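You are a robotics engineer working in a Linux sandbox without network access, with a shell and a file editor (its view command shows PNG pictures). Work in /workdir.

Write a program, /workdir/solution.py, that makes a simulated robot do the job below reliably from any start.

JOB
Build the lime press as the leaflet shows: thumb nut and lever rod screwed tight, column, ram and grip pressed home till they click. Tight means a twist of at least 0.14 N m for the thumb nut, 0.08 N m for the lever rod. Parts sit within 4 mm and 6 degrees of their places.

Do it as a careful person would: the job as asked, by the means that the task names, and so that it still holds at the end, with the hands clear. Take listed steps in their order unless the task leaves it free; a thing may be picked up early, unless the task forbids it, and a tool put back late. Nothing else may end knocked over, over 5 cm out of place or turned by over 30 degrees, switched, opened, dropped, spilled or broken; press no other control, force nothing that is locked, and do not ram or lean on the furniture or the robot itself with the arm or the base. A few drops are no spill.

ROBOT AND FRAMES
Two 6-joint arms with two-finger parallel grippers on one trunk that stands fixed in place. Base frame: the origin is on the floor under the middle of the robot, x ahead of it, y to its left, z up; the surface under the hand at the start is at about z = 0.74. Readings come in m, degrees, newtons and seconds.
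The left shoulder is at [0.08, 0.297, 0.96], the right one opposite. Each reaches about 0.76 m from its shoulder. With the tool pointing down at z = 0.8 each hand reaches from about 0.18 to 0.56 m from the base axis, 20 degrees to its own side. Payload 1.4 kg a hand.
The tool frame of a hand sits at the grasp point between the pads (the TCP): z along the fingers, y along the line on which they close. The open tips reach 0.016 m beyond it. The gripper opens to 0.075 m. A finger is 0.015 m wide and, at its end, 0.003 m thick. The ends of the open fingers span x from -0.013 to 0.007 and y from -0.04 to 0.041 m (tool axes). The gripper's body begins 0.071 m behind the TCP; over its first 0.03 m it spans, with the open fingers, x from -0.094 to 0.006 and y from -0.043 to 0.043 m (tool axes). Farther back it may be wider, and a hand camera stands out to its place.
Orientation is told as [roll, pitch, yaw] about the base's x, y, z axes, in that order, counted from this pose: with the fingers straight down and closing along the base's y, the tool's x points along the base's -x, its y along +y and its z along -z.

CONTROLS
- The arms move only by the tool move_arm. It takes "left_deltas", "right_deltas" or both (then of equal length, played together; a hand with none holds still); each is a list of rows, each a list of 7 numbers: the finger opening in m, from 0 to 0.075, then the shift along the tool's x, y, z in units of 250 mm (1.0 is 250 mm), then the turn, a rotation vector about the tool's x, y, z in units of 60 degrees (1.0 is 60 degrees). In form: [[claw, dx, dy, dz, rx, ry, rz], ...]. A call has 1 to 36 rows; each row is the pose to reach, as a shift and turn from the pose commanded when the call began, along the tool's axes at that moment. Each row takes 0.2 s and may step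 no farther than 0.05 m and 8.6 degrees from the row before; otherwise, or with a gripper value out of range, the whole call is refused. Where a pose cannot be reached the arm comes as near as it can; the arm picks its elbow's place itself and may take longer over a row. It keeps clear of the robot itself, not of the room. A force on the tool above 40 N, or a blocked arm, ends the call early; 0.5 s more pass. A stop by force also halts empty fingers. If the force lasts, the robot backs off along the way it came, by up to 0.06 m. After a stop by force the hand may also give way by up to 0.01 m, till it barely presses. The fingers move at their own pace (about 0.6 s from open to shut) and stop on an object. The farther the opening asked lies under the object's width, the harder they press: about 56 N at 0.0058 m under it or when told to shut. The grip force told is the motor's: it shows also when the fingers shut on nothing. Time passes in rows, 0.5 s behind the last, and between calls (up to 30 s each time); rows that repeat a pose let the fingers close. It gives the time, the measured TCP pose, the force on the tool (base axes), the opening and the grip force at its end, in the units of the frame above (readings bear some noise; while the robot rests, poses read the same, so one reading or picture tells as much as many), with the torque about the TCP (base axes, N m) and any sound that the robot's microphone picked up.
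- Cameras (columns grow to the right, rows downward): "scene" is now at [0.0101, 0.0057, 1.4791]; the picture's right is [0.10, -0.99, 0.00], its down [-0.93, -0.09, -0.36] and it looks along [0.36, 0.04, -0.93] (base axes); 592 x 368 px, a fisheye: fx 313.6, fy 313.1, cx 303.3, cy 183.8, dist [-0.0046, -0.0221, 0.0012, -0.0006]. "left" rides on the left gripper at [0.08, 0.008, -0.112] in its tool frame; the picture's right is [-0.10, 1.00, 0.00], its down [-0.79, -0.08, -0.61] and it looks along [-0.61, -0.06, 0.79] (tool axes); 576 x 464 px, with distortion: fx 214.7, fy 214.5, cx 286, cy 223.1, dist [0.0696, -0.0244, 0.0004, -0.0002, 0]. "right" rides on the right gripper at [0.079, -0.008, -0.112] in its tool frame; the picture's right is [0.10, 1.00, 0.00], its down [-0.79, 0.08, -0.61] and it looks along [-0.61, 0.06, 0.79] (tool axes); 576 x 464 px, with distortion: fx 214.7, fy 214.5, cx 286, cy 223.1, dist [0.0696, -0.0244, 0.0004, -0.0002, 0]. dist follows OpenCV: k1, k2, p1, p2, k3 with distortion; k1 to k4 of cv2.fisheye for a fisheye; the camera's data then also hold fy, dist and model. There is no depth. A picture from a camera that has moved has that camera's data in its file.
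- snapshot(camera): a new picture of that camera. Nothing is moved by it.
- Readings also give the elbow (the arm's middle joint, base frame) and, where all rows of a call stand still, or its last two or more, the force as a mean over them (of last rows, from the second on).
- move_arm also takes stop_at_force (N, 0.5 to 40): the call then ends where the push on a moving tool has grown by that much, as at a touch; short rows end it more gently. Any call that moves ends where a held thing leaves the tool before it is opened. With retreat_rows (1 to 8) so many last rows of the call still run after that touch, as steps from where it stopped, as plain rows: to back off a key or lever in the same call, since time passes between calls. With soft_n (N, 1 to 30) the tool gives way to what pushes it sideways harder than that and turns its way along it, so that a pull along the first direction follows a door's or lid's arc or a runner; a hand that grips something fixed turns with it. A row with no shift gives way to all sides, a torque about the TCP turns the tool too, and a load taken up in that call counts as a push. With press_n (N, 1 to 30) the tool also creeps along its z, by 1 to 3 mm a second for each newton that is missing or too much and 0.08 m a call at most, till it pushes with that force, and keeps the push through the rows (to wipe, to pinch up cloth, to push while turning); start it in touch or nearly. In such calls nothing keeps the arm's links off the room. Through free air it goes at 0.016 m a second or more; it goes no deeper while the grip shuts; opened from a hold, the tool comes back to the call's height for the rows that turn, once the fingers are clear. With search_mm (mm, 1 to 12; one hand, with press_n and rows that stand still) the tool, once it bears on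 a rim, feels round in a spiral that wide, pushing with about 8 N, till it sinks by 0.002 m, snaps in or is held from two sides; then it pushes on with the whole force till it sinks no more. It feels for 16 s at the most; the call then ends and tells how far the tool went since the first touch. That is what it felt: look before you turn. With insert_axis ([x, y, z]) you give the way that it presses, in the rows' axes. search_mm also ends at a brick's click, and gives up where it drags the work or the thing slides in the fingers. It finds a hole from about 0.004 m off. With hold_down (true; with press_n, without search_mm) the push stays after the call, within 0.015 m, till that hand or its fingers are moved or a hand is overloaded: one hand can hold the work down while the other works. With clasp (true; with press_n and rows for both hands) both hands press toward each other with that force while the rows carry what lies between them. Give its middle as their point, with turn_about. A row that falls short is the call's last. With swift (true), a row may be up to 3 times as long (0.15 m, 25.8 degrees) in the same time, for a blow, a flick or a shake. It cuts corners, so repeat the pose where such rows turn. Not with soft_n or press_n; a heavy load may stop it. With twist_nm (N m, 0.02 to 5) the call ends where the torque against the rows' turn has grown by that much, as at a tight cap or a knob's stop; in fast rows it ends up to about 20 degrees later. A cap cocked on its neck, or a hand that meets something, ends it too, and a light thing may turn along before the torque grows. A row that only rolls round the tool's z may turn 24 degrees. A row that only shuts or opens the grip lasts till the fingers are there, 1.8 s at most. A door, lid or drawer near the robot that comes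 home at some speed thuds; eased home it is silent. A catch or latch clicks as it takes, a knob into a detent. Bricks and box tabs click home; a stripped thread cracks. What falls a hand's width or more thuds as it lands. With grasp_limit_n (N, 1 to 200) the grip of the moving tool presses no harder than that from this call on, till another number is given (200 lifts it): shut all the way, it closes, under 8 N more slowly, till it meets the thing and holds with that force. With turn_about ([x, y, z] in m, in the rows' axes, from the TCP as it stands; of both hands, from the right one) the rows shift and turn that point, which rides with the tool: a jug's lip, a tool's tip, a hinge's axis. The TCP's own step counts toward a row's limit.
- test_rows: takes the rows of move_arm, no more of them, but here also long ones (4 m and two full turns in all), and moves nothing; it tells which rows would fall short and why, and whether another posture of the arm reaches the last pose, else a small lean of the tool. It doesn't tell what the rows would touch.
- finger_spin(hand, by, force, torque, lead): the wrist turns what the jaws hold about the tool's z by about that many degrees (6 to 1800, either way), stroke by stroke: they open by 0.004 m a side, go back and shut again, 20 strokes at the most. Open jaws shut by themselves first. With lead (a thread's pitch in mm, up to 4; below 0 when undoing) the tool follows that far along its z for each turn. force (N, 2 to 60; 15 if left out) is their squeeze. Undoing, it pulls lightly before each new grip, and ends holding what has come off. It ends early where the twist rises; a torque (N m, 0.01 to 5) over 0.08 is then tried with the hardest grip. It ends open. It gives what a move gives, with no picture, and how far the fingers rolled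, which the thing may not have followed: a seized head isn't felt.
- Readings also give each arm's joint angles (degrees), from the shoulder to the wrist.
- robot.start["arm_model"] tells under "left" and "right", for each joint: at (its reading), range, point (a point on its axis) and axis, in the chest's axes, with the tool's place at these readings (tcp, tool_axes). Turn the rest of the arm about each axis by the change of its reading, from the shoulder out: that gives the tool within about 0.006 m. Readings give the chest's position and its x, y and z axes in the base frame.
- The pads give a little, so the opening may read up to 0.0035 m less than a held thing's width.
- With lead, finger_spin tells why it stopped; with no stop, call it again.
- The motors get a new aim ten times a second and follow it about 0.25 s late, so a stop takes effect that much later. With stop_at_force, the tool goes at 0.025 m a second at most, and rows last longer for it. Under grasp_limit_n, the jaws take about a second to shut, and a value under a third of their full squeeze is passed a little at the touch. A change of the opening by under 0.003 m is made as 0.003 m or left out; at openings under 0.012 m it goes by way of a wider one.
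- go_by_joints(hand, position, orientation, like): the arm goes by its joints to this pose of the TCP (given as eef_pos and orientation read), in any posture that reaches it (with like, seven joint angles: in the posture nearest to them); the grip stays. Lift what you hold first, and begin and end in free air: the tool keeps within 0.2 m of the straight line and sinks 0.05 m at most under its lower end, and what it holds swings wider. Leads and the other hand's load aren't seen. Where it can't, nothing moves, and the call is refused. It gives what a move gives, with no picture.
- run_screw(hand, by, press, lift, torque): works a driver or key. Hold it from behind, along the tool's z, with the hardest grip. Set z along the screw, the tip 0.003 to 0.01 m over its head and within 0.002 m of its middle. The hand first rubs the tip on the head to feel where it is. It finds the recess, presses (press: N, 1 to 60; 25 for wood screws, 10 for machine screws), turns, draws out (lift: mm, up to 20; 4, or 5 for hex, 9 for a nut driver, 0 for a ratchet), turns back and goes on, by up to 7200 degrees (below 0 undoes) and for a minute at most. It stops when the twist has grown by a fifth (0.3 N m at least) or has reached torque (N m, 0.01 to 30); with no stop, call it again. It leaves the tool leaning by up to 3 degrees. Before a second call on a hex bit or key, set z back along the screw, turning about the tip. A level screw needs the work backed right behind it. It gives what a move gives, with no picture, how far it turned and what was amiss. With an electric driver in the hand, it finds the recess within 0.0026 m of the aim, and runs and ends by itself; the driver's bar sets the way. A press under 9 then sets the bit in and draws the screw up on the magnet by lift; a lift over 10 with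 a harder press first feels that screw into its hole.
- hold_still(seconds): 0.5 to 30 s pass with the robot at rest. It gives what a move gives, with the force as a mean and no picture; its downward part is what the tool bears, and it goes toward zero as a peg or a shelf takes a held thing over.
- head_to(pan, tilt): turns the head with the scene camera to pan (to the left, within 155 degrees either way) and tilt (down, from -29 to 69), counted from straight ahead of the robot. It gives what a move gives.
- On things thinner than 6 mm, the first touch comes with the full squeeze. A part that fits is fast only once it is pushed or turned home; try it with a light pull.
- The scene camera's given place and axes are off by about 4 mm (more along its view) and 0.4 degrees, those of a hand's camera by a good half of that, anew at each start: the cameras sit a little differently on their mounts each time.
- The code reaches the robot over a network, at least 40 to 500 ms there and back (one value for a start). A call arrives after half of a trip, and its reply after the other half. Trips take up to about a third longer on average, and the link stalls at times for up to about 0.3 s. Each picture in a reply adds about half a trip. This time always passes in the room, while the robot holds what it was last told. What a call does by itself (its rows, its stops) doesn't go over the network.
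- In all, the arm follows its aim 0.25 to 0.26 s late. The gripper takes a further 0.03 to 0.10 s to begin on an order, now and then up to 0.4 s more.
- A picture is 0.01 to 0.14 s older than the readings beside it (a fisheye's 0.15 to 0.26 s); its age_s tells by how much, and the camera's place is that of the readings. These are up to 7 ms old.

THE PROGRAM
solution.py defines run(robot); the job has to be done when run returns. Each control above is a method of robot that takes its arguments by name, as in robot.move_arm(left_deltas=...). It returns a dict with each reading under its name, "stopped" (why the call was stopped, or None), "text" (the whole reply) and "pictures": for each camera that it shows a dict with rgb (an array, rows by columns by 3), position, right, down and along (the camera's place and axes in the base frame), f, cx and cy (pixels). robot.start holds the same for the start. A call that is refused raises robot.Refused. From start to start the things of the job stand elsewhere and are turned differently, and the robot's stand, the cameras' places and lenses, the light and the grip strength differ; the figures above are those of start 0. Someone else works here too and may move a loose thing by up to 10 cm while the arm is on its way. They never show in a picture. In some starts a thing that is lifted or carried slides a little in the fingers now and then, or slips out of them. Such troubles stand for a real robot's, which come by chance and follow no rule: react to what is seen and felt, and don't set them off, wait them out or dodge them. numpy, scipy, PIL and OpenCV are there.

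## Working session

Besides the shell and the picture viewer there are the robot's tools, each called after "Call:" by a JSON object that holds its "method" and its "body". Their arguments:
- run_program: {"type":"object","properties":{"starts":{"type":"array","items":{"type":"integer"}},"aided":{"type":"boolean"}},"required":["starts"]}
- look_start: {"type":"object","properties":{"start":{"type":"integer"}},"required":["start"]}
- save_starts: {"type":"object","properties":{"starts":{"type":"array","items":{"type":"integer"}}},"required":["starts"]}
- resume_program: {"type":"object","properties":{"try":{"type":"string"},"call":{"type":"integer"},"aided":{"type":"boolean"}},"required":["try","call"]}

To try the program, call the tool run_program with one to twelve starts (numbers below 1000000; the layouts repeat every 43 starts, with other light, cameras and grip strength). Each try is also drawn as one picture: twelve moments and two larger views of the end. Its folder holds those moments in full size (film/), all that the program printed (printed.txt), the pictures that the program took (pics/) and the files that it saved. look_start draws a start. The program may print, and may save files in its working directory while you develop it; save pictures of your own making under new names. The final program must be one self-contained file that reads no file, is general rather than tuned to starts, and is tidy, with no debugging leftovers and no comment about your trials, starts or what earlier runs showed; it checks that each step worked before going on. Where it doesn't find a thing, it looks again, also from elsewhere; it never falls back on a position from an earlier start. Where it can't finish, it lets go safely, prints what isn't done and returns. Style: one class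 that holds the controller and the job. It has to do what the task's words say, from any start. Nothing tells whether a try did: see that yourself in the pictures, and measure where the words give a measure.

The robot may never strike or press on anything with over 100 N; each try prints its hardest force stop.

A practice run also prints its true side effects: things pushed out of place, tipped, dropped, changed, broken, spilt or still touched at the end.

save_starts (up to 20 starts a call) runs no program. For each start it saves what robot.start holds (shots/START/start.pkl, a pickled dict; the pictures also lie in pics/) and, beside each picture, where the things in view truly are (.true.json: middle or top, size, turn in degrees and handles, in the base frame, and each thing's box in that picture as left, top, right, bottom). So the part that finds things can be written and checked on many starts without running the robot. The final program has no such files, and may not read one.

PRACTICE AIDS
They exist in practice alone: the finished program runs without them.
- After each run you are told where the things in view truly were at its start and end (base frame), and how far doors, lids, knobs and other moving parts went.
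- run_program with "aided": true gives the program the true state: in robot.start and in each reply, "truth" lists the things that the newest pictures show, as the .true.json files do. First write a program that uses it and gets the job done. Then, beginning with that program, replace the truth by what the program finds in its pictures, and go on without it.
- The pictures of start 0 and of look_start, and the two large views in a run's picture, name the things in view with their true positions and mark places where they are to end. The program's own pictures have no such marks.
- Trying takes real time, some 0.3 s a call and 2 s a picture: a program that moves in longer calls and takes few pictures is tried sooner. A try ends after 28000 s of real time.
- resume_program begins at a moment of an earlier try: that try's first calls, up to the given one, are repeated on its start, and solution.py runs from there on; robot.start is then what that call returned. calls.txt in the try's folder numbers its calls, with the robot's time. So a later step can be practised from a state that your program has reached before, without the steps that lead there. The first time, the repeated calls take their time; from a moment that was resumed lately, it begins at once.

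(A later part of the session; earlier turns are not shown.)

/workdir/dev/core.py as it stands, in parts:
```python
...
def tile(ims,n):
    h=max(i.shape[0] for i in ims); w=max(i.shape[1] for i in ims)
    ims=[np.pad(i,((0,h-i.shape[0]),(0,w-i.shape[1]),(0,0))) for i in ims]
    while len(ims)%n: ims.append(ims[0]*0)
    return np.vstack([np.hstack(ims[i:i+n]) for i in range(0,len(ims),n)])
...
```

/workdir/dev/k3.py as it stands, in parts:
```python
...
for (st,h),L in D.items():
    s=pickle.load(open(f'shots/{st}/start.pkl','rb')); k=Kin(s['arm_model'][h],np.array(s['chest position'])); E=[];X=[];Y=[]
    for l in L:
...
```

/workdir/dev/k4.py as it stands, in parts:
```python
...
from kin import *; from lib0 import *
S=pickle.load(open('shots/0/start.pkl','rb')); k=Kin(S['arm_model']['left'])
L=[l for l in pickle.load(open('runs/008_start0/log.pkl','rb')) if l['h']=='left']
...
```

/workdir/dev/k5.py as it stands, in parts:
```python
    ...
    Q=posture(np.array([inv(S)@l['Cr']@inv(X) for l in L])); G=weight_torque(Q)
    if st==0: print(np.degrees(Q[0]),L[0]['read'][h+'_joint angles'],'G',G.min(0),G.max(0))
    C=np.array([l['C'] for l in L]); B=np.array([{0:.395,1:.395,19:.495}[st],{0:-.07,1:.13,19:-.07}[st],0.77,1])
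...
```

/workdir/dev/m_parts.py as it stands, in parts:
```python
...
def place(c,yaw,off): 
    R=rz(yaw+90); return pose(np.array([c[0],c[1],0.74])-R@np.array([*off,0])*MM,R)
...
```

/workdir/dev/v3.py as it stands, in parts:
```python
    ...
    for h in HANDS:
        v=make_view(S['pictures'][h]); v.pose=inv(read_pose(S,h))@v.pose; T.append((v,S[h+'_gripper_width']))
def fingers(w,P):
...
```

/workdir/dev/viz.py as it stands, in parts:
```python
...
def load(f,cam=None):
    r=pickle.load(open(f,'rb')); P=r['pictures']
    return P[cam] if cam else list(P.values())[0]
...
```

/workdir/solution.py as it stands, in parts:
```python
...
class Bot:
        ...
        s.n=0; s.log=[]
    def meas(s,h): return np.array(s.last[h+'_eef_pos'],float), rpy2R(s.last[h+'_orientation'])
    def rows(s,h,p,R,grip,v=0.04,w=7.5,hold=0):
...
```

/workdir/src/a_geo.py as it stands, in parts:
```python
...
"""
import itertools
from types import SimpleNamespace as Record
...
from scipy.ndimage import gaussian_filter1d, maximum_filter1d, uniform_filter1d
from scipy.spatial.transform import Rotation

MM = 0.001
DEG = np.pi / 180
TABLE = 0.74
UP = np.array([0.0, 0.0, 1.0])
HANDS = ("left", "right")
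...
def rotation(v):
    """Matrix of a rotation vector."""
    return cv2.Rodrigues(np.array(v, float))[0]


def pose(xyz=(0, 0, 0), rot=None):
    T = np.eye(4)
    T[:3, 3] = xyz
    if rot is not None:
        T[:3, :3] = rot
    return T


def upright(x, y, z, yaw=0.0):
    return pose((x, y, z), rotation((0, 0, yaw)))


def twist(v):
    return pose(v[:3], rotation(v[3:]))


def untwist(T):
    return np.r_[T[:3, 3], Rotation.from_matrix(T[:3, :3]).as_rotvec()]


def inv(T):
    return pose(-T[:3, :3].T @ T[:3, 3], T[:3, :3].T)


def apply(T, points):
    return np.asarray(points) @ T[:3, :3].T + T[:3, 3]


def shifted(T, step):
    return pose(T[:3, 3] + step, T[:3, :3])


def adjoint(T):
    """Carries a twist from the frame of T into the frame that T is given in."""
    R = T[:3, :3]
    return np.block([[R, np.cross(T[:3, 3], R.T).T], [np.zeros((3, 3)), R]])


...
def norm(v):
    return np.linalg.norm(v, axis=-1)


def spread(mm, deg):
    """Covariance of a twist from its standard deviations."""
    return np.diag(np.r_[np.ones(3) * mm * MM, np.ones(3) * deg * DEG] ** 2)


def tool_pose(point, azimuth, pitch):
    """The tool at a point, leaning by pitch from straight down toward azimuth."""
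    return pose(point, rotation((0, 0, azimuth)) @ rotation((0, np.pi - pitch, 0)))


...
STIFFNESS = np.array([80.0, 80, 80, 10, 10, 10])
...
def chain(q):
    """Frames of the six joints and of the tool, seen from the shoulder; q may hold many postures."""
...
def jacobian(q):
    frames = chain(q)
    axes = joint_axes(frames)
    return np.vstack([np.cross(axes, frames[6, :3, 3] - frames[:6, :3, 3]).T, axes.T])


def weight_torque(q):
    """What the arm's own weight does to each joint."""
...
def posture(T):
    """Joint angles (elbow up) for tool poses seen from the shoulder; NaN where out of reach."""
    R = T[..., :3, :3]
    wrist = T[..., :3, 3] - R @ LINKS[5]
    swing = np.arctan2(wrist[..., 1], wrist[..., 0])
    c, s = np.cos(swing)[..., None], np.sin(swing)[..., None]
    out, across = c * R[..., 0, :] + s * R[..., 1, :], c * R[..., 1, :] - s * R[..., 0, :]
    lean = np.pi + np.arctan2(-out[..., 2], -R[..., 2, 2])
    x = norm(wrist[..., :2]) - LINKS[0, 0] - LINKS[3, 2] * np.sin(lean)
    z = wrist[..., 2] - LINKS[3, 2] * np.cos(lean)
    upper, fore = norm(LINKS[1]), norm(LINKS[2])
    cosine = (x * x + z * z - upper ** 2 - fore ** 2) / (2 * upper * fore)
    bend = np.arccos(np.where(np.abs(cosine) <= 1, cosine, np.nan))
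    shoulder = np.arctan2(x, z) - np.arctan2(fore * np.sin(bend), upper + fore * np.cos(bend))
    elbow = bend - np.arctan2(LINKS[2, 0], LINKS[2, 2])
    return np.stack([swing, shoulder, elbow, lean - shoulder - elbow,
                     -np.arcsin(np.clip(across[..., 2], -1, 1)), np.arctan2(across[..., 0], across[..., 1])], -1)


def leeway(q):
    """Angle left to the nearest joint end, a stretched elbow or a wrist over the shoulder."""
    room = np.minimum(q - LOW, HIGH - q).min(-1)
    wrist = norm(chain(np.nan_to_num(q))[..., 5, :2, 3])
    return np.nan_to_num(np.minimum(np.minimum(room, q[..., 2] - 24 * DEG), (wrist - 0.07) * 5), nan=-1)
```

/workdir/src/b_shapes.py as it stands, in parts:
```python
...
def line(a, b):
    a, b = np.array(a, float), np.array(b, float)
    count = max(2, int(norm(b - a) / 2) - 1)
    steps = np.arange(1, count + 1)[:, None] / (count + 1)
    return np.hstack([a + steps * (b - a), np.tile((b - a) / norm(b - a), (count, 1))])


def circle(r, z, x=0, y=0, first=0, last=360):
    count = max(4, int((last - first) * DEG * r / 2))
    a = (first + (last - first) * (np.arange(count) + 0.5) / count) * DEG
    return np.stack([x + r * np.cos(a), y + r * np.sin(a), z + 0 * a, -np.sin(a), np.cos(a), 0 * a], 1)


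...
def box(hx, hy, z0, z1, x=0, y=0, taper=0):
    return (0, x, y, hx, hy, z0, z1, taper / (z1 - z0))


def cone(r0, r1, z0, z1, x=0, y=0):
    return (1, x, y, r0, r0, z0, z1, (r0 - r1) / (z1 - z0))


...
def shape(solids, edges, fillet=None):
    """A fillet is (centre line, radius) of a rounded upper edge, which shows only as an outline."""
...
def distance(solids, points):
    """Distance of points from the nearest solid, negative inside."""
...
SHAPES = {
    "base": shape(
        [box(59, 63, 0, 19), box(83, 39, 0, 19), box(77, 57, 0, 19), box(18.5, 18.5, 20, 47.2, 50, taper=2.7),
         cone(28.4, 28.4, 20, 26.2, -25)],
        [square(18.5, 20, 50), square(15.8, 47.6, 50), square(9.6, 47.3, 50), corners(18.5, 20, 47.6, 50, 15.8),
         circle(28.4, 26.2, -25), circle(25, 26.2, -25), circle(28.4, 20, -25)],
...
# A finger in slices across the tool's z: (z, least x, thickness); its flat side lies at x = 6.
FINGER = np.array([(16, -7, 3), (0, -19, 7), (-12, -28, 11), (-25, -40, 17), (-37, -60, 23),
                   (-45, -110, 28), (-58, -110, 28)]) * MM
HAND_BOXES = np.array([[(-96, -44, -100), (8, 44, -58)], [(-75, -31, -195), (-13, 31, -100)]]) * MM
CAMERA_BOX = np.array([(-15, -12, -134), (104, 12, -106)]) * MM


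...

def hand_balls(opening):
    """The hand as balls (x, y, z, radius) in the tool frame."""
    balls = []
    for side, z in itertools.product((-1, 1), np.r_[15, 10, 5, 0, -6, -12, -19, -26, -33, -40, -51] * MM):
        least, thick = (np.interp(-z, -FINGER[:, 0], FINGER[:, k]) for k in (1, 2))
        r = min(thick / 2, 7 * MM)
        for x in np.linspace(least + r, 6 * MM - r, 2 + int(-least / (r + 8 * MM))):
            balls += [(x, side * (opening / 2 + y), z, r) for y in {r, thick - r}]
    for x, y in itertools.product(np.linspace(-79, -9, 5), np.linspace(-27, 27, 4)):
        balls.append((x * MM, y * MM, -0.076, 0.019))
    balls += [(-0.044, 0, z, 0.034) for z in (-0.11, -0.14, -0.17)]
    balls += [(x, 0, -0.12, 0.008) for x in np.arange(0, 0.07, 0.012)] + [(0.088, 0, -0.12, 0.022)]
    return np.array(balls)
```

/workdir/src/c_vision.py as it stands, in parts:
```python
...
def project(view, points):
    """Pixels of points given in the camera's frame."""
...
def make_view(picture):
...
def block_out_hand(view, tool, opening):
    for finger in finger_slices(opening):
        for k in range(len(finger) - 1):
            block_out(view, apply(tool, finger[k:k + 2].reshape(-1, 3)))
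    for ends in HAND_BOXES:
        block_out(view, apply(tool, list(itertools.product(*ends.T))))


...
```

View /workdir/tmp/a.png

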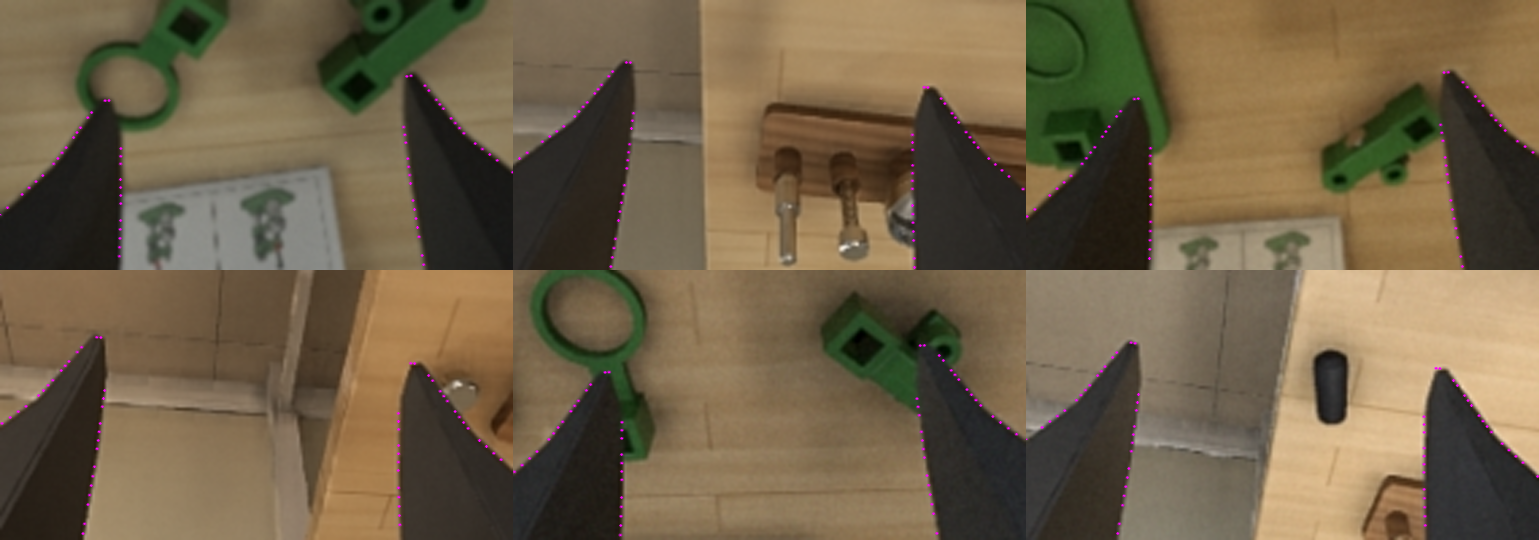

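```bash
cd /workdir
cat > dev/v4.py <<'E'
from core import *
def flat(v,z,x0,x1,y0,y1,res):
    X,Y=np.meshgrid(np.arange(x1,x0,-res),np.arange(y1,y0,-res),indexing='ij')
    m=project(v,apply(inv(v.pose),np.dstack([X,Y,X*0+z]))).astype(np.float32)
    return cv2.remap(np.ascontiguousarray(v.rgb[...,::-1]),m,None,cv2.INTER_CUBIC)
if __name__=='__main__':
  ims=[]
  for f in('runs/003_start0/scene.pkl','runs/008_start0/s1.pkl'):
    r=pickle.load(open(f,'rb')); v=make_view(r['pictures']['scene'])
  im=flat(v,0.893,-0.15,0.3,-0.45,0.45,0.0015)
  for x in np.arange(-0.1,0.3,0.05):
    for y in np.arange(-0.4,0.41,0.1): cv2.circle(im,(int((0.45-y)/0.0015),int((0.3-x)/0.0015)),2,(255,0,255) if abs(x)>1e-6 else (0,255,255),-1)
  ims.append(im)
  for s in (7,15,16): 
    S=pickle.load(open(f'shots/{s}/start.pkl','rb')); ims.append(np.ascontiguousarray(S['pictures']['scene']['rgb'][...,::-1]))
  cv2.imwrite('tmp/a.png',tile(ims,2))
  import json
  for s in range(20):
    T={t['name']:t for t in json.load(open(f'shots/{s}/pics/000_scene.true.json'))}
    if 'leaflet' in T and 'press base' in T and s<12: t=T['leaflet']; print(s,np.array(t['centre'])-[*T['press base']['centre'][:2],0],t['size'],t['yaw'],t['tilt'],[n for n in T if n not in('press base','square column','juice cup','ring arm','funnel','strainer cone','pressing dome','spacer sleeve','gear head','thumb nut','ram','lever rod','lever grip','leaflet')])
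E
python3 dev/v4.py
```

```text
Traceback (most recent call last):
  File "/workdir/dev/v4.py", line 19, in <module>
    T={t['name']:t for t in json.load(open(f'shots/{s}/pics/000_scene.true.json'))}
       ~^^^^^^^^
TypeError: string indices must be integers, not 'str'
```

View /workdir/tmp/a.png

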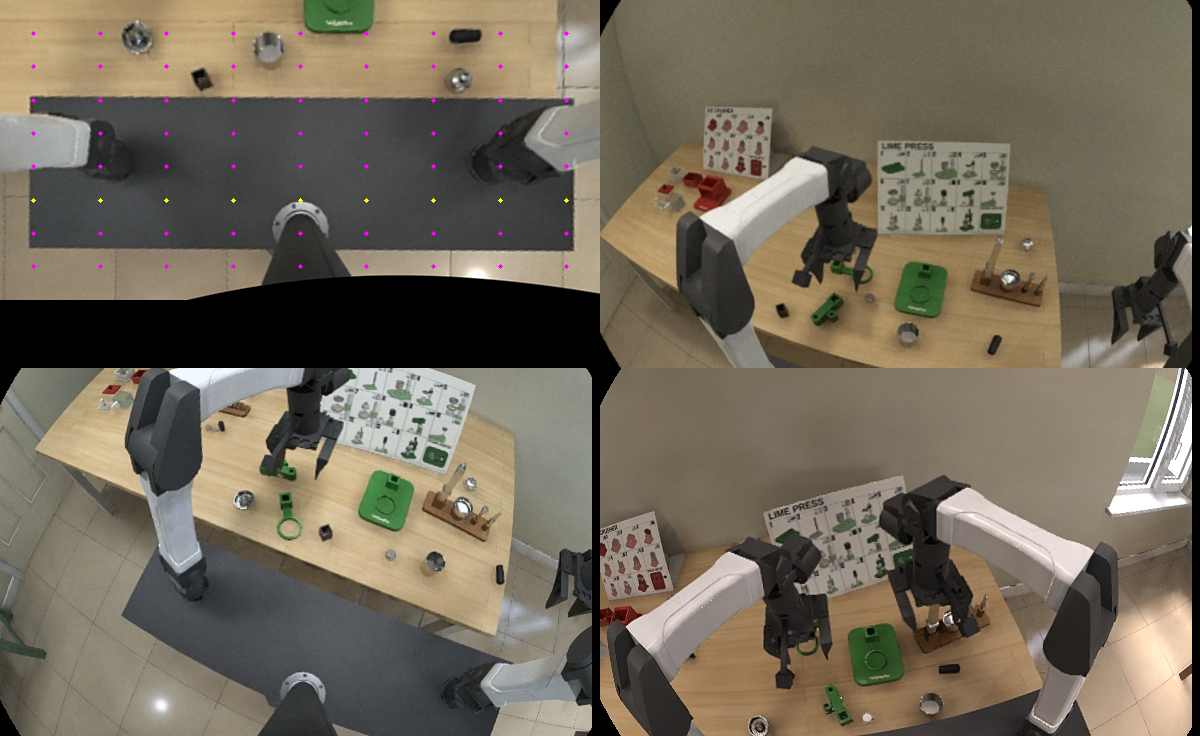

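```bash
cd /workdir
python3 - <<'E'
import json,numpy as np
for s in range(20):
    T=json.load(open(f'shots/{s}/pics/000_scene.true.json')); T=T['things'] if 'things' in T else [v for v in T.values() if isinstance(v,list)][0]
    L=T; T={t['name']:t for t in L}
    if 'press base' not in T: continue
    b=np.array([*T['press base']['centre'][:2],0])
    ours=('press base','square column','juice cup','ring arm','funnel','strainer cone','pressing dome','spacer sleeve','gear head','thumb nut','ram','lever rod','lever grip')
    o=[t for t in L if t['name'] not in ours and not(t['name']=='parts holder' and t['centre'][1]<b[1]) and t['name']!='leaflet']
    lf=[t for t in L if t['name']=='leaflet' and t['centre'][1]-b[1]<0.5]
    o=sorted(o,key=lambda t:t['centre'][1])[:2]
    print(s,[((np.array(t['centre'])-b).round(2).tolist(),t['yaw']) for t in lf],lf[0]['size'] if s==1 else '',[(t['name'],(np.array(t['centre'])-b).round(2).tolist()[:2],t['foot_top_z'][1]) for t in o])
E
```

```text
Traceback (most recent call last):
  File "<stdin>", line 11, in <module>
IndexError: list index out of range
```

```bash
cd /workdir; cat >> dev/core.py <<'E'
import json
def truth_file(s,cam='scene'):
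    T=json.load(open(f'/workdir/shots/{s}/pics/000_{cam}.true.json')); return [v for v in T.values() if isinstance(v,list)][0]
E
cat > dev/t4.py <<'E'
from core import *
for s in range(20):
    L=truth_file(s); T={t['name']:t for t in L}
    if 'press base' not in T: continue
    b=np.array([*T['press base']['centre'][:2],0])
    ours=('press base','square column','juice cup','ring arm','funnel','strainer cone','pressing dome','spacer sleeve','gear head','thumb nut','ram','lever rod','lever grip')
    o=[t for t in L if t['name'] not in ours and not(t['name']=='parts holder' and t['centre'][1]<b[1]) and 'leaflet' not in t['name']]
    lf=[t for t in L if 'leaflet' in t['name'] and t['centre'][1]-b[1]<0.5]
    o=sorted(o,key=lambda t:t['centre'][1])[:2]
    print(s,[((np.array(t['centre'])-b).round(2).tolist(),t['yaw'],t['size'] if s<4 else '') for t in lf],[(t['name'],(np.array(t['centre'])-b).round(2).tolist()[:2],t['foot_top_z'][1]) for t in o])
E
python3 dev/t4.py
```

```text
1 [] [('steel comb', [0.15, 0.57], 0.808), ('crank', [0.05, 0.59], 0.784)]
2 [] []
3 [] []
4 [] [('crank', [0.05, 0.59], 0.784)]
5 [] []
6 [] []
7 [] []
8 [] []
9 [] []
10 [([0.29, 0.06, 0.87], -91.0, '')] [('crank', [0.05, 0.59], 0.784)]
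11 [] [('crank', [0.05, 0.59], 0.784)]
12 [] [('steel comb', [0.15, 0.57], 0.808), ('crank', [0.05, 0.59], 0.784)]
13 [] []
14 [] []
15 [([0.25, 0.07, 0.87], -84.0, '')] []
16 [([0.32, 0.03, 0.87], -79.0, '')] []
17 [] []
18 [] []
19 [] []
```

```bash
cd /workdir
python3 - <<'E'
import re
p='/workdir/src/b_shapes.py'; s=open(p).read()
s=s.replace('''FINGER = np.array([(16, -7, 3), (0, -19, 7), (-12, -28, 11), (-25, -40, 17), (-37, -60, 23),
                   (-45, -110, 28), (-58, -110, 28)]) * MM
HAND_BOXES = np.array([[(-96, -44, -100), (8, 44, -58)], [(-75, -31, -195), (-13, 31, -100)]]) * MM
CAMERA_BOX = np.array([(-15, -12, -134), (104, 12, -106)]) * MM
''','''FINGER = np.array([(16, -5, 3.5), (8, -10, 5.2), (0, -17, 6.5), (-10, -26.4, 8.5), (-20, -36, 12.8),
                   (-30, -49, 16.9), (-38, -62, 21), (-45, -110, 25), (-58, -110, 25)]) * MM
HAND_BOXES = np.array([[(-96, -44, -100), (6, 44, -64)], [(-75, -31, -195), (-13, 31, -100)]]) * MM


def finger_outline(opening):
    """The fingertips as the hand's own camera sees them, in the tool frame."""
    edges = []
    for side in (-1, 1):
        y = side * opening / 2 / MM
        outer = [(6, y + side * thick, z) for z, _, thick in FINGER[:6] / MM]
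        inner = [(least, y + side * max(0, -z) * 0.075, z) for z, least, _ in FINGER[:5] / MM]
        edges += [line(a, b) for path in (outer, inner) for a, b in zip(path, path[1:])]
        edges.append(line((6, y, 17.9), (6, y + 3 * side, 17.9)))
    return shape([box(31, 31, -195, -100, -44)], edges)
''')
open(p,'w').write(s)
E
cat > src/d_job.py <<'E'


# ------------------------------------------------------------------ the job

def part(seat, entry, symmetry, grasps, hand_force=40):
    """seat: place on the base (mm); entry: how far above it the part first meets its mate (mm);
    symmetry: ways to fit (0 for round); grasps: (x, z, width, depth on the pads) in mm."""
    return Record(seat=pose(np.array(seat) * MM), entry=entry * MM, symmetry=symmetry,
                  grasps=np.array(grasps) * MM, squeeze=hand_force)


PARTS = {
    "column": part((50, 0, 20), 28, 4, [(0, 150, 18, 2), (0, 135, 18, 2), (0, 120, 18, 2)]),
    "cup": part((-25, 0, 20), 7, 0, [(0, 40, 53, 4)], 15),
    "ring arm": part((50, 0, 100), 104, 1, [(0, 22, 32, 3), (-32, 6, 22, 12)]),
    "funnel": part((-25, 0, 80.5), 29, 0, [(0, 35, 58, 10)], 20),
    "strainer": part((-25, 0, 120.5), 3, 0, [(0, 9, 58, 11)], 20),
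    "dome": part((-25, 0, 125), 22, 0, [(0, 34, 18, 9)]),
    "sleeve": part((50, 0, 134), 70, 4, [(0, 25, 26, 3)]),
    "gear head": part((50, 0, 172), 32, 1, [(0, 21, 31.4, 3), (-66, 21, 28, 3)]),
    "nut": part((50, 0, 204), 14, 0, [(0, 10, 28, 9)]),
    "ram": part((-25, 0, 150), 54, 0, [(0, 79, 18, 7)]),
    "rod": part((10, -26, 177.3), 25, 0, [(0, 44, 16, 4)]),
    "grip": part((10, -26, 233.3), 42, 0, [(0, 32, 23.5, 3)]),
}
IN_HOLDER = {"column": (-72, 0, 14), "funnel": (-6, 0, 24), "ram": (48, 0, 14), "rod": (88, 0, 14)}
TRUNK = shape([box(115, 410, 760, 895, 40), cone(55, 55, 890, 1560, -30)], [circle(1, 0)])
OPEN = 0.075
FRICTION = np.array([0.3, 0.85, 0.85, 0.6, 0.45, 0.45]) * DEG
PLAY = np.array([0.14, 0, 0, 0, 0.05, 0.03]) * DEG
# An arm's calibration: twist of the shoulder, joint offsets, flex per torque of three joints, twist of the tool.
USUAL = np.r_[np.zeros(4), -0.8 * DEG, np.zeros(7), np.array([0.05, 0.04, 0.15]) * DEG, np.zeros(6)]
DOUBT = np.r_[np.array([11, 7, 5]) * MM, np.array([0.3, 0.5, 0.6, 0.6, 0.6, 0.9, 2.8, 2.5, 2.5]) * DEG,
              np.array([0.015, 0.02, 0.12]) * DEG, np.full(3, 1.2 * MM), np.full(3, 0.3 * DEG)]
JITTER = spread(0.5, 0.13)


class Trouble(Exception):
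    """A step did not work out."""


class PressBuilder:
    def __init__(self, robot):
        self.robot = robot
        self.reply = robot.start
        self.random = np.random.default_rng(0)
        self.arms = {side: self.make_arm(side) for side in HANDS}
        self.things = {}
        self.built = []
        self.clutter = []

    # -------------------------------------------------------------- knowing where the arms are

    def make_arm(self, side):
        start = self.robot.start
        joints = np.array(start["arm_model"][side]["point"]) + start["chest position"]
        arm = Record(side=side, shoulder=pose((*joints[0, :2], joints[1, 2])), calibration=USUAL.copy(),
                     cov=np.diag(DOUBT ** 2), sightings=[], friction=FRICTION.copy(), bias=np.zeros(6),
                     heading=np.zeros(6), opening=OPEN, held=None, fingers=np.eye(4))
        arm.q = arm.aim = self.read_joints(arm)
        arm.mount = inv(self.read_tool(side)) @ make_view(start["pictures"][side]).pose
        return arm

    def read_tool(self, side):
        turn = Rotation.from_euler("xyz", self.reply[side + "_orientation"], degrees=True)
        return pose(self.reply[side + "_eef_pos"], turn.as_matrix() @ np.diag([-1.0, 1.0, -1.0]))

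    def read_joints(self, arm):
        return posture(inv(arm.shoulder) @ self.read_tool(arm.side))

    def width(self, arm):
        return self.reply[arm.side + "_gripper_width"]

    def tool(self, arm, q=None, calibration=None):
        """Where the tool truly is at these joint angles."""
        q = arm.q if q is None else q
        c = arm.calibration if calibration is None else calibration
        bent = q + c[6:12] + weight_torque(q) * np.r_[0, c[12:15], 0, 0]
        return arm.shoulder @ twist(c[:6]) @ chain(bent)[..., 6, :, :] @ twist(c[15:])

    def solve(self, arm, tools):
        """The joint angles at which the tool truly has these poses."""
        c = arm.calibration
        q = posture(inv(arm.shoulder @ twist(c[:6])) @ tools @ inv(twist(c[15:]))) - c[6:12]
        return q - weight_torque(q) * np.r_[0, c[12:15], 0, 0]

    def camera(self, arm):
        """The hand camera's true pose in the tool frame."""
        return inv(arm.fingers) @ arm.mount

    def sensitivity(self, arm, q, frame):
        """Twists of the tool, in frame, for each number of the calibration."""
        back = np.linalg.inv(self.tool(arm, q)) @ frame
        change = np.array([inv(frame) @ self.tool(arm, q, arm.calibration + 1e-6 * unit) @ back
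                           for unit in np.eye(len(USUAL))])
        return np.moveaxis(change[..., [0, 1, 2, 2, 0, 1], [3, 3, 3, 1, 2, 0]], 0, -1) / 1e-6

    def doubt(self, arm, frame):
        """Covariance of the tool's pose as a twist of frame."""
        slope = self.sensitivity(arm, arm.q, frame)
        carry = adjoint(inv(frame) @ self.tool(arm))
        return slope @ arm.cov @ slope.T + carry @ JITTER @ carry.T

    def recalibrate(self, arm):
        """Fits the arm's calibration to all the tool poses that its camera has measured."""
        for _ in range(4):
            info, pull = np.diag(DOUBT ** -2), (USUAL - arm.calibration) / DOUBT ** 2
            for q, tool, weight in arm.sightings:
                error = -untwist(inv(tool) @ self.tool(arm, q))
                slope = self.sensitivity(arm, q, tool)
                weight = weight / (1 + error @ weight @ error / 30) if len(arm.sightings) > 4 else weight
                info, pull = info + slope.T @ weight @ slope, pull + slope.T @ weight @ error
            arm.cov = np.linalg.inv(info)
            arm.calibration = arm.calibration + arm.cov @ pull

    # -------------------------------------------------------------- moving

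    def other(self, arm):
        return self.arms["right" if arm.side == "left" else "left"]

    def take_reply(self, reply):
        self.reply = reply
        for arm in self.arms.values():
            read = self.read_joints(arm)
            arm.q = np.clip(arm.q, read - PLAY, read + PLAY)

    def anchor(self, arm):
        """Commands the pose that the arm has, so that the rows start from a known one."""
        side = arm.side
        aim = self.read_joints(arm)
        self.take_reply(self.robot.go_by_joints(hand=side, position=self.reply[side + "_eef_pos"],
                                                orientation=self.reply[side + "_orientation"],
                                                like=self.reply[side + "_joint angles"]))
        arm.aim, arm.heading = aim, np.zeros(6)

    def send(self, arm, aims, **options):
        """Commands these joint angles in turn; gives all that the robot told."""
        steps, last = [], arm.aim
        for aim in aims:
            change = untwist(inv(chain(last)[6]) @ chain(aim)[6])
            count = 1 + int(max(norm(change[:3]) / 0.04, norm(change[3:]) / (7 * DEG)))
            steps += list(np.linspace(last, aim, count + 1)[1:])
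            last = aim
        told = ""
        for first in range(0, len(steps), 36):
            batch = np.array(steps[first:first + 36])
            rows = [[float(arm.opening), *(untwist(T) / np.repeat([0.25, 60 * DEG], 3)).tolist()]
                    for T in inv(chain(arm.aim)[6]) @ chain(batch)[:, 6]]
            self.take_reply(self.robot.move_arm(**{arm.side + "_deltas": rows}, **options))
            arm.aim = batch[-1]
            told += self.reply["text"]
            if self.reply["stopped"] or "out of reach" in self.reply["text"]:
                why = self.reply["stopped"] or "a pose was out of reach"
                self.anchor(arm)
                raise Trouble(f"the {arm.side} arm fell short: {why}")
        return told

    def drive(self, arm, path, force=None, learn=False):
        """Follows a path of joint angles, leading each joint by its friction; force is a wrench to add."""
        aims, last = [], arm.q
        for q in path:
            moving = np.abs(q - last) > 0.04 * DEG
            arm.heading = np.where(moving, np.sign(q - last), arm.heading)
            last = np.where(moving, q, last)
            aims.append(q + arm.bias + arm.heading * (arm.friction + PLAY))
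            if force is not None:
                aims[-1] = aims[-1] + jacobian(q).T @ force / STIFFNESS
        before = arm.q
        if len(path) > 3:
            arm.q = path[-1] - 3 * PLAY * arm.heading
        told = self.send(arm, aims + aims[-1:])
        if learn:
            moved = np.abs(arm.q - (path[-4] if len(path) > 3 else before)) > 0.3 * DEG
            short = np.clip(path[-1] - arm.q, -DEG, DEG) * moved
            arm.bias += 0.4 * short
            arm.friction = np.clip(arm.friction + 0.15 * short * arm.heading, 0.3 * FRICTION, 2.5 * FRICTION)
        return told

    def straight(self, arm, start, goal, step=0.01):
        """Joint angles along a straight move of the tool."""
        shift, turn = goal[:3, 3] - start[:3, 3], untwist(inv(start) @ goal)[3:]
        count = 1 + int(max(norm(shift) / step, norm(turn) / (step * 5)))
        path = self.solve(arm, np.array([shifted(start, shift * k) @ twist(np.r_[0, 0, 0, turn * k])
                                         for k in np.arange(1, count + 1) / count]))
        if leeway(path).min() < -1 * DEG:
            raise Trouble(f"the {arm.side} arm cannot reach that far")
        return path

    def slide(self, arm, goal, step=0.01, **options):
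        return self.drive(arm, self.straight(arm, self.tool(arm), goal, step), **options)

    def settle(self, arm, goal, point=None, within=0.5 * MM):
        """Trims the tool's pose till the point that rides with it is in place."""
        point = goal[:3, 3] if point is None else point
        rider = inv(goal) @ pose(point)
        weights = 1 / np.array([within, within, 3 * within, 0.5 * DEG, 0.5 * DEG, 0.6 * DEG])
        for _ in range(8):
            error = -untwist(pose(-point) @ self.tool(arm) @ rider)
            if norm(error * weights) < 1.4:
                return
            slope = weights[:, None] * (adjoint(pose(self.tool(arm)[:3, 3] - point)) @ jacobian(arm.q))
            reluctance = np.diag([1.0, 2, 2, 0.7, 0.7, 0.7]) / DEG ** 2
            change = np.linalg.solve(slope.T @ slope + reluctance, slope.T @ (error * weights))
            wanted = np.abs(change) > 0.05 * DEG
            heading = np.where(wanted, np.sign(change), arm.heading)
            fresh = arm.q + change + arm.bias + heading * (0.85 * arm.friction + PLAY)
            aim = np.where(heading == arm.heading, arm.aim + change * wanted, fresh)
            arm.heading = heading
            self.send(arm, [aim, aim])

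    def set_fingers(self, arm, opening, **options):
        arm.opening = opening
        return self.send(arm, [arm.aim] * 2, **options)

    # -------------------------------------------------------------- keeping clear

    def bodies(self, names=None):
        return [(SHAPES[name], T) for name, T in self.things.items() if names is None or name in names]

    def balls(self, arm, q, opening, load=None):
        """Centres (by posture) and radii of balls that cover the arm, its hand and a (shape, pose) load."""
        hand = hand_balls(round(opening, 3))
        if load:
            hand = np.vstack([hand, np.c_[apply(load[1], load[0].skin), np.zeros(len(load[0].skin))]])
        tools = self.tool(arm, q)
        joints = (arm.shoulder @ chain(q))[:, :, :3, 3]
        links = [joints[:, j] + k * (joints[:, j + 1] - joints[:, j])
                 for j, count in ((1, 4), (2, 5), (3, 2)) for k in np.arange(1, count + 1) / count]
        centres = hand[:, :3] @ tools[:, :3, :3].transpose(0, 2, 1) + tools[:, None, :3, 3]
        return np.concatenate([centres, np.stack(links, 1)], 1), np.r_[hand[:, 3], np.full(len(links), 0.045)]

    def load(self, arm):
        return arm.held and (SHAPES[arm.held.name], arm.held.pose)

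    def clearance(self, arm, q, opening=None, load=None, without=(), table=True, alone=False):
        """Least distance, up to 5 cm, from everything else in each of these postures."""
        centres, radii = self.balls(arm, q, self.width(arm) if opening is None else opening, load)
        gaps = np.full(centres.shape[:2], 0.05)
        if table:
            gaps = np.minimum(gaps, centres[..., 2] - TABLE - radii)
        radii = np.broadcast_to(radii, gaps.shape)
        for form, T in [*self.bodies(set(self.things) - set(without)), *self.clutter, (TRUNK, np.eye(4))]:
            local = apply(inv(T), centres)
            near = norm(np.maximum(np.abs(local - form.middle) - form.size / 2, 0)) - radii < 0.05
            if near.any():
                gaps[near] = np.minimum(gaps[near], distance(form.solids, local[near]) - radii[near])
        if not alone:
            partner = self.other(arm)
            others, sizes = self.balls(partner, partner.q[None], self.width(partner), self.load(partner))
            for big in (sizes > 0.03, sizes <= 0.03):
                apart = cKDTree(others[0][big]).query(centres, distance_upper_bound=0.16)[0]
                gaps = np.minimum(gaps, apart - sizes[big].max() - radii - 0.01)
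        return gaps.min(1)

    def joint_line(self, start, goal):
        """Postures from start to goal, close enough for one row each, slower at both ends."""
        tools = chain(np.linspace(start, goal, 9))[:, 6]
        length = max(norm(np.diff(tools[:, :3, 3], axis=0)).sum() / 0.028, np.abs(goal - start).max() / (5 * DEG))
        return np.linspace(start, goal, 2 + int(length))[1:]

    def route(self, arm, goal):
        """A clear path of joint angles to the goal: the direct one, or the shortest detour found."""
        start, load = arm.q, self.load(arm)
        margin = min(0.022, 0.75 * self.clearance(arm, np.array([start, goal]), load=load).min() - 0.001)

        def through(*stops):
            path = np.vstack([self.joint_line(a, b) for a, b in zip((start, *stops), (*stops, goal))])
            clear = leeway(path).min() > min(0, leeway(start)) - DEG and all(
                self.clearance(arm, path[k::4], load=load).min() > margin for k in range(min(4, len(path))))
            return path if clear else None

        path = through()
        for scatter in (0.03, 0.05, 0.08, 0.12, 0.16, 0.2, 0.25):
            if path is not None:
                break
            share = np.tile([[0.0], [1.0]], (100, 1)) + self.random.normal(0, 0.3, (200, 1))
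            tools = self.tool(arm, start + np.clip(share, 0, 1) * (goal - start))
            tools[:, :3, 3] += scatter * (self.random.normal(0, 0.7, (200, 3)) + (-0.2, 0, 0.7))
            tools = np.array([T @ twist(np.r_[0, 0, 0, self.random.normal(0, 2 * scatter, 3)]) for T in tools])
            stops = self.solve(arm, tools)
            good = leeway(stops) > 0
            good[good] = self.clearance(arm, stops[good], load=load) > margin + 0.005
            detours = [(stop,) for stop in stops[good]]
            detours += list(zip(stops[0::2][good[0::2]], stops[1::2][good[1::2]]))
            detours.sort(key=lambda way: norm(np.diff([start, *way, goal], axis=0) * [2, 2, 2, 1, 1, 0.5]).sum())
            path = next((found for way in detours[:60] if (found := through(*way)) is not None), None)
        if path is None:
            raise Trouble(f"no clear way for the {arm.side} arm")
        return path

    def travel(self, arm, goal):
        """Goes round all obstacles to a tool pose."""
        q = self.solve(arm, goal)
        if leeway(q) < -DEG:
            raise Trouble(f"the {arm.side} arm cannot reach that far")
        path = self.route(arm, q)
        last = path[-2] if len(path) > 1 else arm.q
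        self.drive(arm, np.vstack([path[:-1], last + (q - last) * np.array([[0.55], [0.85], [1]])]), learn=True)

    def park(self, arm):
        """Draws the arm back to its own side, out of the way and of the head camera's view."""
        side = 1 if arm.side == "left" else -1
        goal = tool_pose((0.2, side * 0.56, 1.04), side * 55 * DEG, 35 * DEG)
        if norm(self.tool(arm)[:3, 3] - goal[:3, 3]) > 0.03:
            self.travel(arm, goal)

    # -------------------------------------------------------------- looking

    def look(self, arm):
        """A picture from a hand's camera, with the camera's true pose and the hands blocked out."""
        view = make_view(self.robot.snapshot(camera=arm.side)["pictures"][arm.side])
        read = posture(inv(arm.shoulder) @ view.pose @ inv(arm.mount))
        arm.q = np.clip(arm.q, read - PLAY, read + PLAY)
        view.pose = self.tool(arm) @ self.camera(arm)
        for each in self.arms.values():
            block_out_hand(view, self.tool(each), self.width(each))
        return view

    def find_fingers(self, arm, picture):
        """Measures how the fingers sit before the hand's camera."""
        view = make_view(picture)
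        view.pose = arm.mount
        seen = fit(view, [(finger_outline(self.width(arm)), np.eye(4))], np.eye(4),
                   spread(np.array([2, 2, 3.2]), 0.2))
        if seen.share > 0.5:
            arm.fingers = twist(seen.step)
        return seen.share > 0.5

    def sight_press(self, arm, view):
        """Fits the press as far as it is built; corrects the view's pose by it and gives the remaining doubt."""
        frame = self.things["base"]
        cov = self.doubt(arm, frame)
        press = ["base"] + self.built
        others = self.bodies(set(self.things) - set(press))
        others += [(SHAPES[each.held.name], self.tool(each) @ each.held.pose)
                   for each in self.arms.values() if each.held]
        seen = fit(view, self.bodies(press), frame, cov, others)
        seen.cov = np.linalg.inv(seen.info + np.linalg.inv(cov))
        seen.pure = seen.step + np.linalg.solve(seen.info + 0.02 * np.linalg.inv(cov), np.linalg.solve(cov, seen.step))
        view.pose = frame @ inv(twist(seen.step)) @ inv(frame) @ view.pose
        return seen

    def viewpoints(self, arm, point, distances, pitches, rolls=(0,)):
        """Reachable postures in which the hand's camera has a free view of a point."""
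        tools = []
        for azimuth, pitch, roll, far in itertools.product(range(-120, 121, 15), pitches, rolls, distances):
            turn = tool_pose((0, 0, 0), azimuth * DEG, pitch * DEG) @ upright(0, 0, 0, roll * DEG)
            tools.append(shifted(turn, point - apply(turn, arm.mount[:3, 3] + far * np.array([-0.26, 0, 0.966]))))
        q = self.solve(arm, np.array(tools))
        q = q[leeway(q) > 6 * DEG]
        return q[self.clearance(arm, q, OPEN) > 0.035] if len(q) else q

    def calibrate(self, arm):
        """Looks at the base from where the arm's errors are least known, till they are known well."""
        base = self.things["base"]
        choices = self.viewpoints(arm, apply(base, (0, 0, 0.02)), (0.24, 0.33), (0, 15, 30, 45), (-60, 0, 60))
        for _ in range(12):
            slopes = self.sensitivity(arm, choices, base) / np.sqrt(np.diag(JITTER))[:, None]
            unknown = np.einsum("nij,jk,nik->n", slopes, arm.cov, slopes)
            if len(arm.sightings) >= 7:
                return
            best = np.argmax(unknown) if arm.sightings else np.argmin(norm(choices - choices.mean(0)))
            q, choices = choices[best], np.delete(choices, best, 0)
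            try:
                self.travel(arm, self.tool(arm, q))
            except Trouble:
                continue
            view = self.look(arm)
            seen = self.sight_press(arm, view)
            if seen.share > 0.35 and seen.count > 150:
                tool = base @ inv(twist(seen.pure)) @ inv(base) @ self.tool(arm)
                carry = adjoint(inv(tool) @ base)
                noise = carry @ np.linalg.inv(seen.info) @ carry.T + JITTER
                arm.sightings.append((arm.q, tool, np.linalg.inv(noise)))
                self.recalibrate(arm)
        raise Trouble(f"the {arm.side} hand's camera does not find the base")
E
sed -i 's/^from scipy.spatial.transform import Rotation/from scipy.spatial import cKDTree\nfrom scipy.spatial.transform import Rotation/; s/^import itertools/import functools\nimport itertools/' src/a_geo.py
sed -i 's/^def hand_balls/@functools.lru_cache(None)\ndef hand_balls/' src/b_shapes.py
cat > dev/devbot.py <<'E'


# ================= development layer
import pickle, base64, time, traceback
np.set_printoptions(precision=2, suppress=True, linewidth=200)
TRUE = {'press base': 'base', 'square column': 'column', 'juice cup': 'cup', 'ring arm': 'ring arm', 'funnel': 'funnel', 'strainer cone': 'strainer',
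        'pressing dome': 'dome', 'spacer sleeve': 'sleeve', 'gear head': 'gear head', 'thumb nut': 'nut', 'ram': 'ram', 'lever rod': 'rod', 'lever grip': 'grip', 'parts holder': 'holder'}
MID = {'ring arm': (-46, 0), 'gear head': (-36, -11)}
U = np.array([1e3, 1e3, 1e3, 57.3, 57.3, 57.3])
def true_pose(t):
    n = TRUE[t['name']]; yaw = (t['yaw'] + (0 if n == 'holder' else 90)) * DEG
    if n == 'grip' and t['foot_top_z'][1] - t['foot_top_z'][0] < 0.03:
        return pose(t['centre'], rotation((0, 0, yaw)) @ rotation((0, np.pi / 2, 0))) @ pose((0, 0, -0.027))
    return upright(*t['centre'][:2], t['foot_top_z'][0], yaw) @ pose((*(-np.array(MID.get(n, (0, 0))) * MM), 0))
class Spy:
    def __init__(s, robot): s.r = robot; s.start = robot.start; s.Refused = robot.Refused; s.n = 0; s.truth = {}; s.note(robot.start); s.trace = []
    def note(s, r):
        for t in r.get('truth') or []:
            if t['name'] in TRUE and not (t['name'] == 'parts holder' and t['centre'][1] > 0.3): s.truth[TRUE[t['name']]] = dict(t, n=s.n)
    def __getattr__(s, k):
        def call(**kw):
            r = getattr(s.r, k)(**kw); s.n += 1; s.note(r)
            extra = [l for l in r['text'].split('\n') if not l.startswith(('left', 'right', 'chest', 'head', 'time', 'stops so'))] if k != 'snapshot' else []
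            if extra: log('   >>', s.n, extra)
            return r
        return call
LOG = open('log.txt', 'w')
def log(*a): print(*a, file=LOG, flush=True)
class Dev(PressBuilder):
    keep = True
    def __init__(s, robot):
        super().__init__(Spy(robot))
    def look(s, arm):
        v = super().look(arm)
        if s.keep:
            pickle.dump(dict(view={k: x for k, x in vars(v).items() if k != 'tones'}, side=arm.side, things=dict(s.things), built=list(s.built), truth={k: t for k, t in s.robot.truth.items() if t['n'] == s.robot.n},
                             doubt=s.doubt(arm, np.eye(4)), arms={h: (s.tool(a), s.width(a), a.held and dict(vars(a.held))) for h, a in s.arms.items()}), open(f'v{s.robot.n:04d}.pkl', 'wb'))
        return v
    def sight_press(s, arm, view):
        r = super().sight_press(arm, view); log(' press', s.robot.n, arm.side, 'share %.2f' % r.share, r.count, r.step * U); return r
    def save(s, tag):
        state = {k: v for k, v in vars(s).items() if k not in ('robot', 'reply')}
        pickle.dump(state, open(f'state_{tag}_{s.robot.n}.pkl', 'wb')); log('== state', tag, s.robot.n, 't', s.reply.get('time_s'))
    @classmethod
    def resumed(cls, robot, blob, n):
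        s = cls.__new__(cls); vars(s).update(pickle.loads(base64.b64decode(blob))); s.robot = Spy(robot); s.robot.n = n; s.reply = robot.start
        if 'left_eef_pos' not in s.reply: s.take_reply(s.robot.hold_still(seconds=0.5))
        return s
    def true_survey(s):
        T = s.robot.truth
        for n, t in T.items():
            if n not in IN_HOLDER: s.things[n] = true_pose(t)
        for n, at in IN_HOLDER.items():
            if 'holder' in s.things: s.things[n] = s.things['holder'] @ pose(np.array(at) * MM)
        if 'base' in s.things:
            s.clutter = [(shape([box(100, 260, 0, 100, 280, 80), box(100, 260, 100, 270, 330, 80), box(300, 200, 0, 90, 50, 680)], [circle(1, 0)]), s.things['base'])]
    def true_start(s):
        for arm in s.arms.values():
            log('fingers', s.find_fingers(arm, s.robot.start['pictures'][arm.side]), untwist(arm.fingers) * U); s.anchor(arm)
        s.true_survey()
        s.take_reply(s.robot.head_to(pan=0, tilt=58))
        for arm in s.arms.values():
            s.slide(arm, tool_pose((*s.tool(arm)[:2, 3], 1.05), 0, 30 * DEG), 0.03); s.park(arm)
        v = s.robot.snapshot(camera='scene'); pickle.dump(v, open('scene0.pkl', 'wb')); s.true_survey(); log(sorted(s.things))
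        for arm in s.arms.values():
            s.calibrate(arm); log('calib', arm.calibration[:6] * U, arm.calibration[6:15] / DEG, arm.calibration[15:] * U, 'fric', arm.friction / DEG, 'bias', arm.bias / DEG); s.park(arm)
        s.save('calib')
E
cat > dev/build.sh <<'E'
#!/bin/bash
# build.sh experiment.py [state.pkl]
cd /workdir; cat src/[a-z]_*.py dev/devbot.py > solution.py
if [ -n "$2" ]; then n=$(basename $2 .pkl | sed 's/.*_//'); echo "BLOB='$(base64 -w0 $2)'; CALL=$n" >> solution.py; else echo "BLOB=None" >> solution.py; fi
cat $1 >> solution.py; python3 -m py_compile solution.py
E
chmod +x dev/build.sh
cat > dev/x1.py <<'E'
def run(robot):
    s = Dev(robot); s.true_start()
    arm = s.arms['left']; B = s.things['base']; rng = np.random.default_rng(0)
    for k in range(6):
        goal = tool_pose(apply(B, (0.02 * rng.normal(), 0.03, rng.uniform(0.12, 0.22))), rng.uniform(-50, 0) * DEG, rng.uniform(40, 55) * DEG)
        s.travel(arm, shifted(goal, 0.04 * UP)); e0 = untwist(inv(shifted(goal, 0.04 * UP)) @ s.tool(arm)) * U
        s.slide(arm, goal, learn=True); e = lambda: np.r_[s.tool(arm)[:3, 3] - goal[:3, 3], untwist(s.tool(arm) @ inv(goal))[3:]] * U
        e1 = e(); n = s.robot.n; s.settle(arm, goal); e2 = e(); n = s.robot.n - n
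        g0 = goal; goal = shifted(goal, -0.008 * UP); s.drive(arm, s.straight(arm, g0, goal, 0.003))
        log('travel', e0[:3].round(1), 'slide', e1.round(1), 'settle', n, e2.round(1), 'down', e().round(1))
    log(arm.friction / DEG, arm.bias / DEG)
    s.set_fingers(arm, 0.0)
    T = tool_pose(apply(B, (0, 0.085, 0.026)), -40 * DEG, 25 * DEG)
    s.travel(arm, shifted(T, 0.06 * UP)); s.slide(arm, T)
    for f in (0, 6, 14):
        s.drive(arm, s.straight(arm, s.tool(arm), shifted(T, (0, -0.03, 0)), 0.004), force=np.array([0, -f, 0, 0, 0, 0]))
        log('push', f, (s.tool(arm)[:3, 3] - B[:3, 3]) * 1e3, s.reply['left_contact_force'])
    s.slide(arm, shifted(T, 0.06 * UP)); s.park(arm); s.robot.snapshot(camera='scene'); log(s.robot.truth['base'])
E
dev/build.sh dev/x1.py
```

```text
(no output)
```

Call:
{"method": "run_program", "body": {"starts": [0], "aided": true}}

```text
start 0: the program crashed; ended at 18 s after 8 calls; force stops 0; side effects: none; picture: runs/009_start0/film.png
truly, at the start (base frame, m): juice cup middle [0.267, 0.058, 0.767], turned -174.0 degrees; ring arm middle [0.465, 0.171, 0.757], turned 47.0 degrees; funnel middle [0.46, -0.33, 0.784], turned -94.0 degrees; strainer cone middle [0.299, 0.305, 0.752], turned 76.0 degrees; pressing dome middle [0.222, -0.294, 0.76], turned 103.0 degrees; spacer sleeve middle [0.22, 0.182, 0.759], turned 22.0 degrees; gear head middle [0.452, 0.318, 0.756], turned -138.0 degrees; square column middle [0.464, -0.264, 0.853], turned -94.0 degrees; thumb nut middle [0.434, -0.185, 0.749], turned -33.0 degrees; ram middle [0.456, -0.384, 0.797], turned -94.0 degrees; lever rod middle [0.453, -0.424, 0.803], turned -94.0 degrees; lever grip middle [0.305, -0.304, 0.752], turned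 -88.0 degrees; parts holder middle [0.459, -0.336, 0.767], turned -94.0 degrees; crank middle [0.449, 0.518, 0.762], turned -82.0 degrees; leaflet middle [0.681, 0.079, 0.873], turned -86.0 degrees; steel comb middle [0.549, 0.503, 0.781], turned -90.0 degrees
truly, at the end (base frame, m): juice cup middle [0.267, 0.058, 0.767], turned -174.0 degrees; ring arm middle [0.465, 0.171, 0.757], turned 47.0 degrees; funnel middle [0.46, -0.33, 0.784], turned -94.0 degrees; strainer cone middle [0.299, 0.305, 0.752], turned 76.0 degrees; pressing dome middle [0.222, -0.294, 0.76], turned 103.0 degrees; spacer sleeve middle [0.22, 0.182, 0.759], turned 22.0 degrees; gear head middle [0.452, 0.318, 0.756], turned -138.0 degrees; square column middle [0.464, -0.264, 0.853], turned -94.0 degrees; thumb nut middle [0.434, -0.185, 0.749], turned -33.0 degrees; ram middle [0.456, -0.384, 0.797], turned -94.0 degrees; lever rod middle [0.453, -0.424, 0.803], turned -94.0 degrees; lever grip middle [0.305, -0.304, 0.752], turned -88.0 degrees; crank middle [0.449, 0.518, 0.762], turned -82.0 degrees; bearing block middle [0.45, 0.625, 0.752], turned -84.0 degrees; bearing block middle [0.45, 0.68, 0.752], turned -96.0 degrees
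Traceback (most recent call last):
  File "solution.py", line 983, in run
    s = Dev(robot); s.true_start()
                    ~~~~~~~~~~~~^^
  File "solution.py", line 979, in true_start
    s.calibrate(arm); log('calib', arm.calibration[:6] * U, arm.calibration[6:15] / DEG, arm.calibration[15:] * U, 'fric', arm.friction / DEG, 'bias', arm.bias / DEG); s.park(arm)
    ~~~~~~~~~~~^^^^^
  File "solution.py", line 892, in calibrate
    base = self.things["base"]
           ~~~~~~~~~~~^^^^^^^^
KeyError: 'base'
```

```bash
cd /workdir; cat runs/009_start0/log.txt
```

```text
fingers True [-2.53 -0.51  1.4  -0.03 -0.01  0.01]
fingers True [-0.12  1.85  2.72  0.14  0.05 -0.06]
['column', 'cup', 'dome', 'funnel', 'gear head', 'grip', 'holder', 'nut', 'ram', 'ring arm', 'rod', 'sleeve', 'strainer']
```

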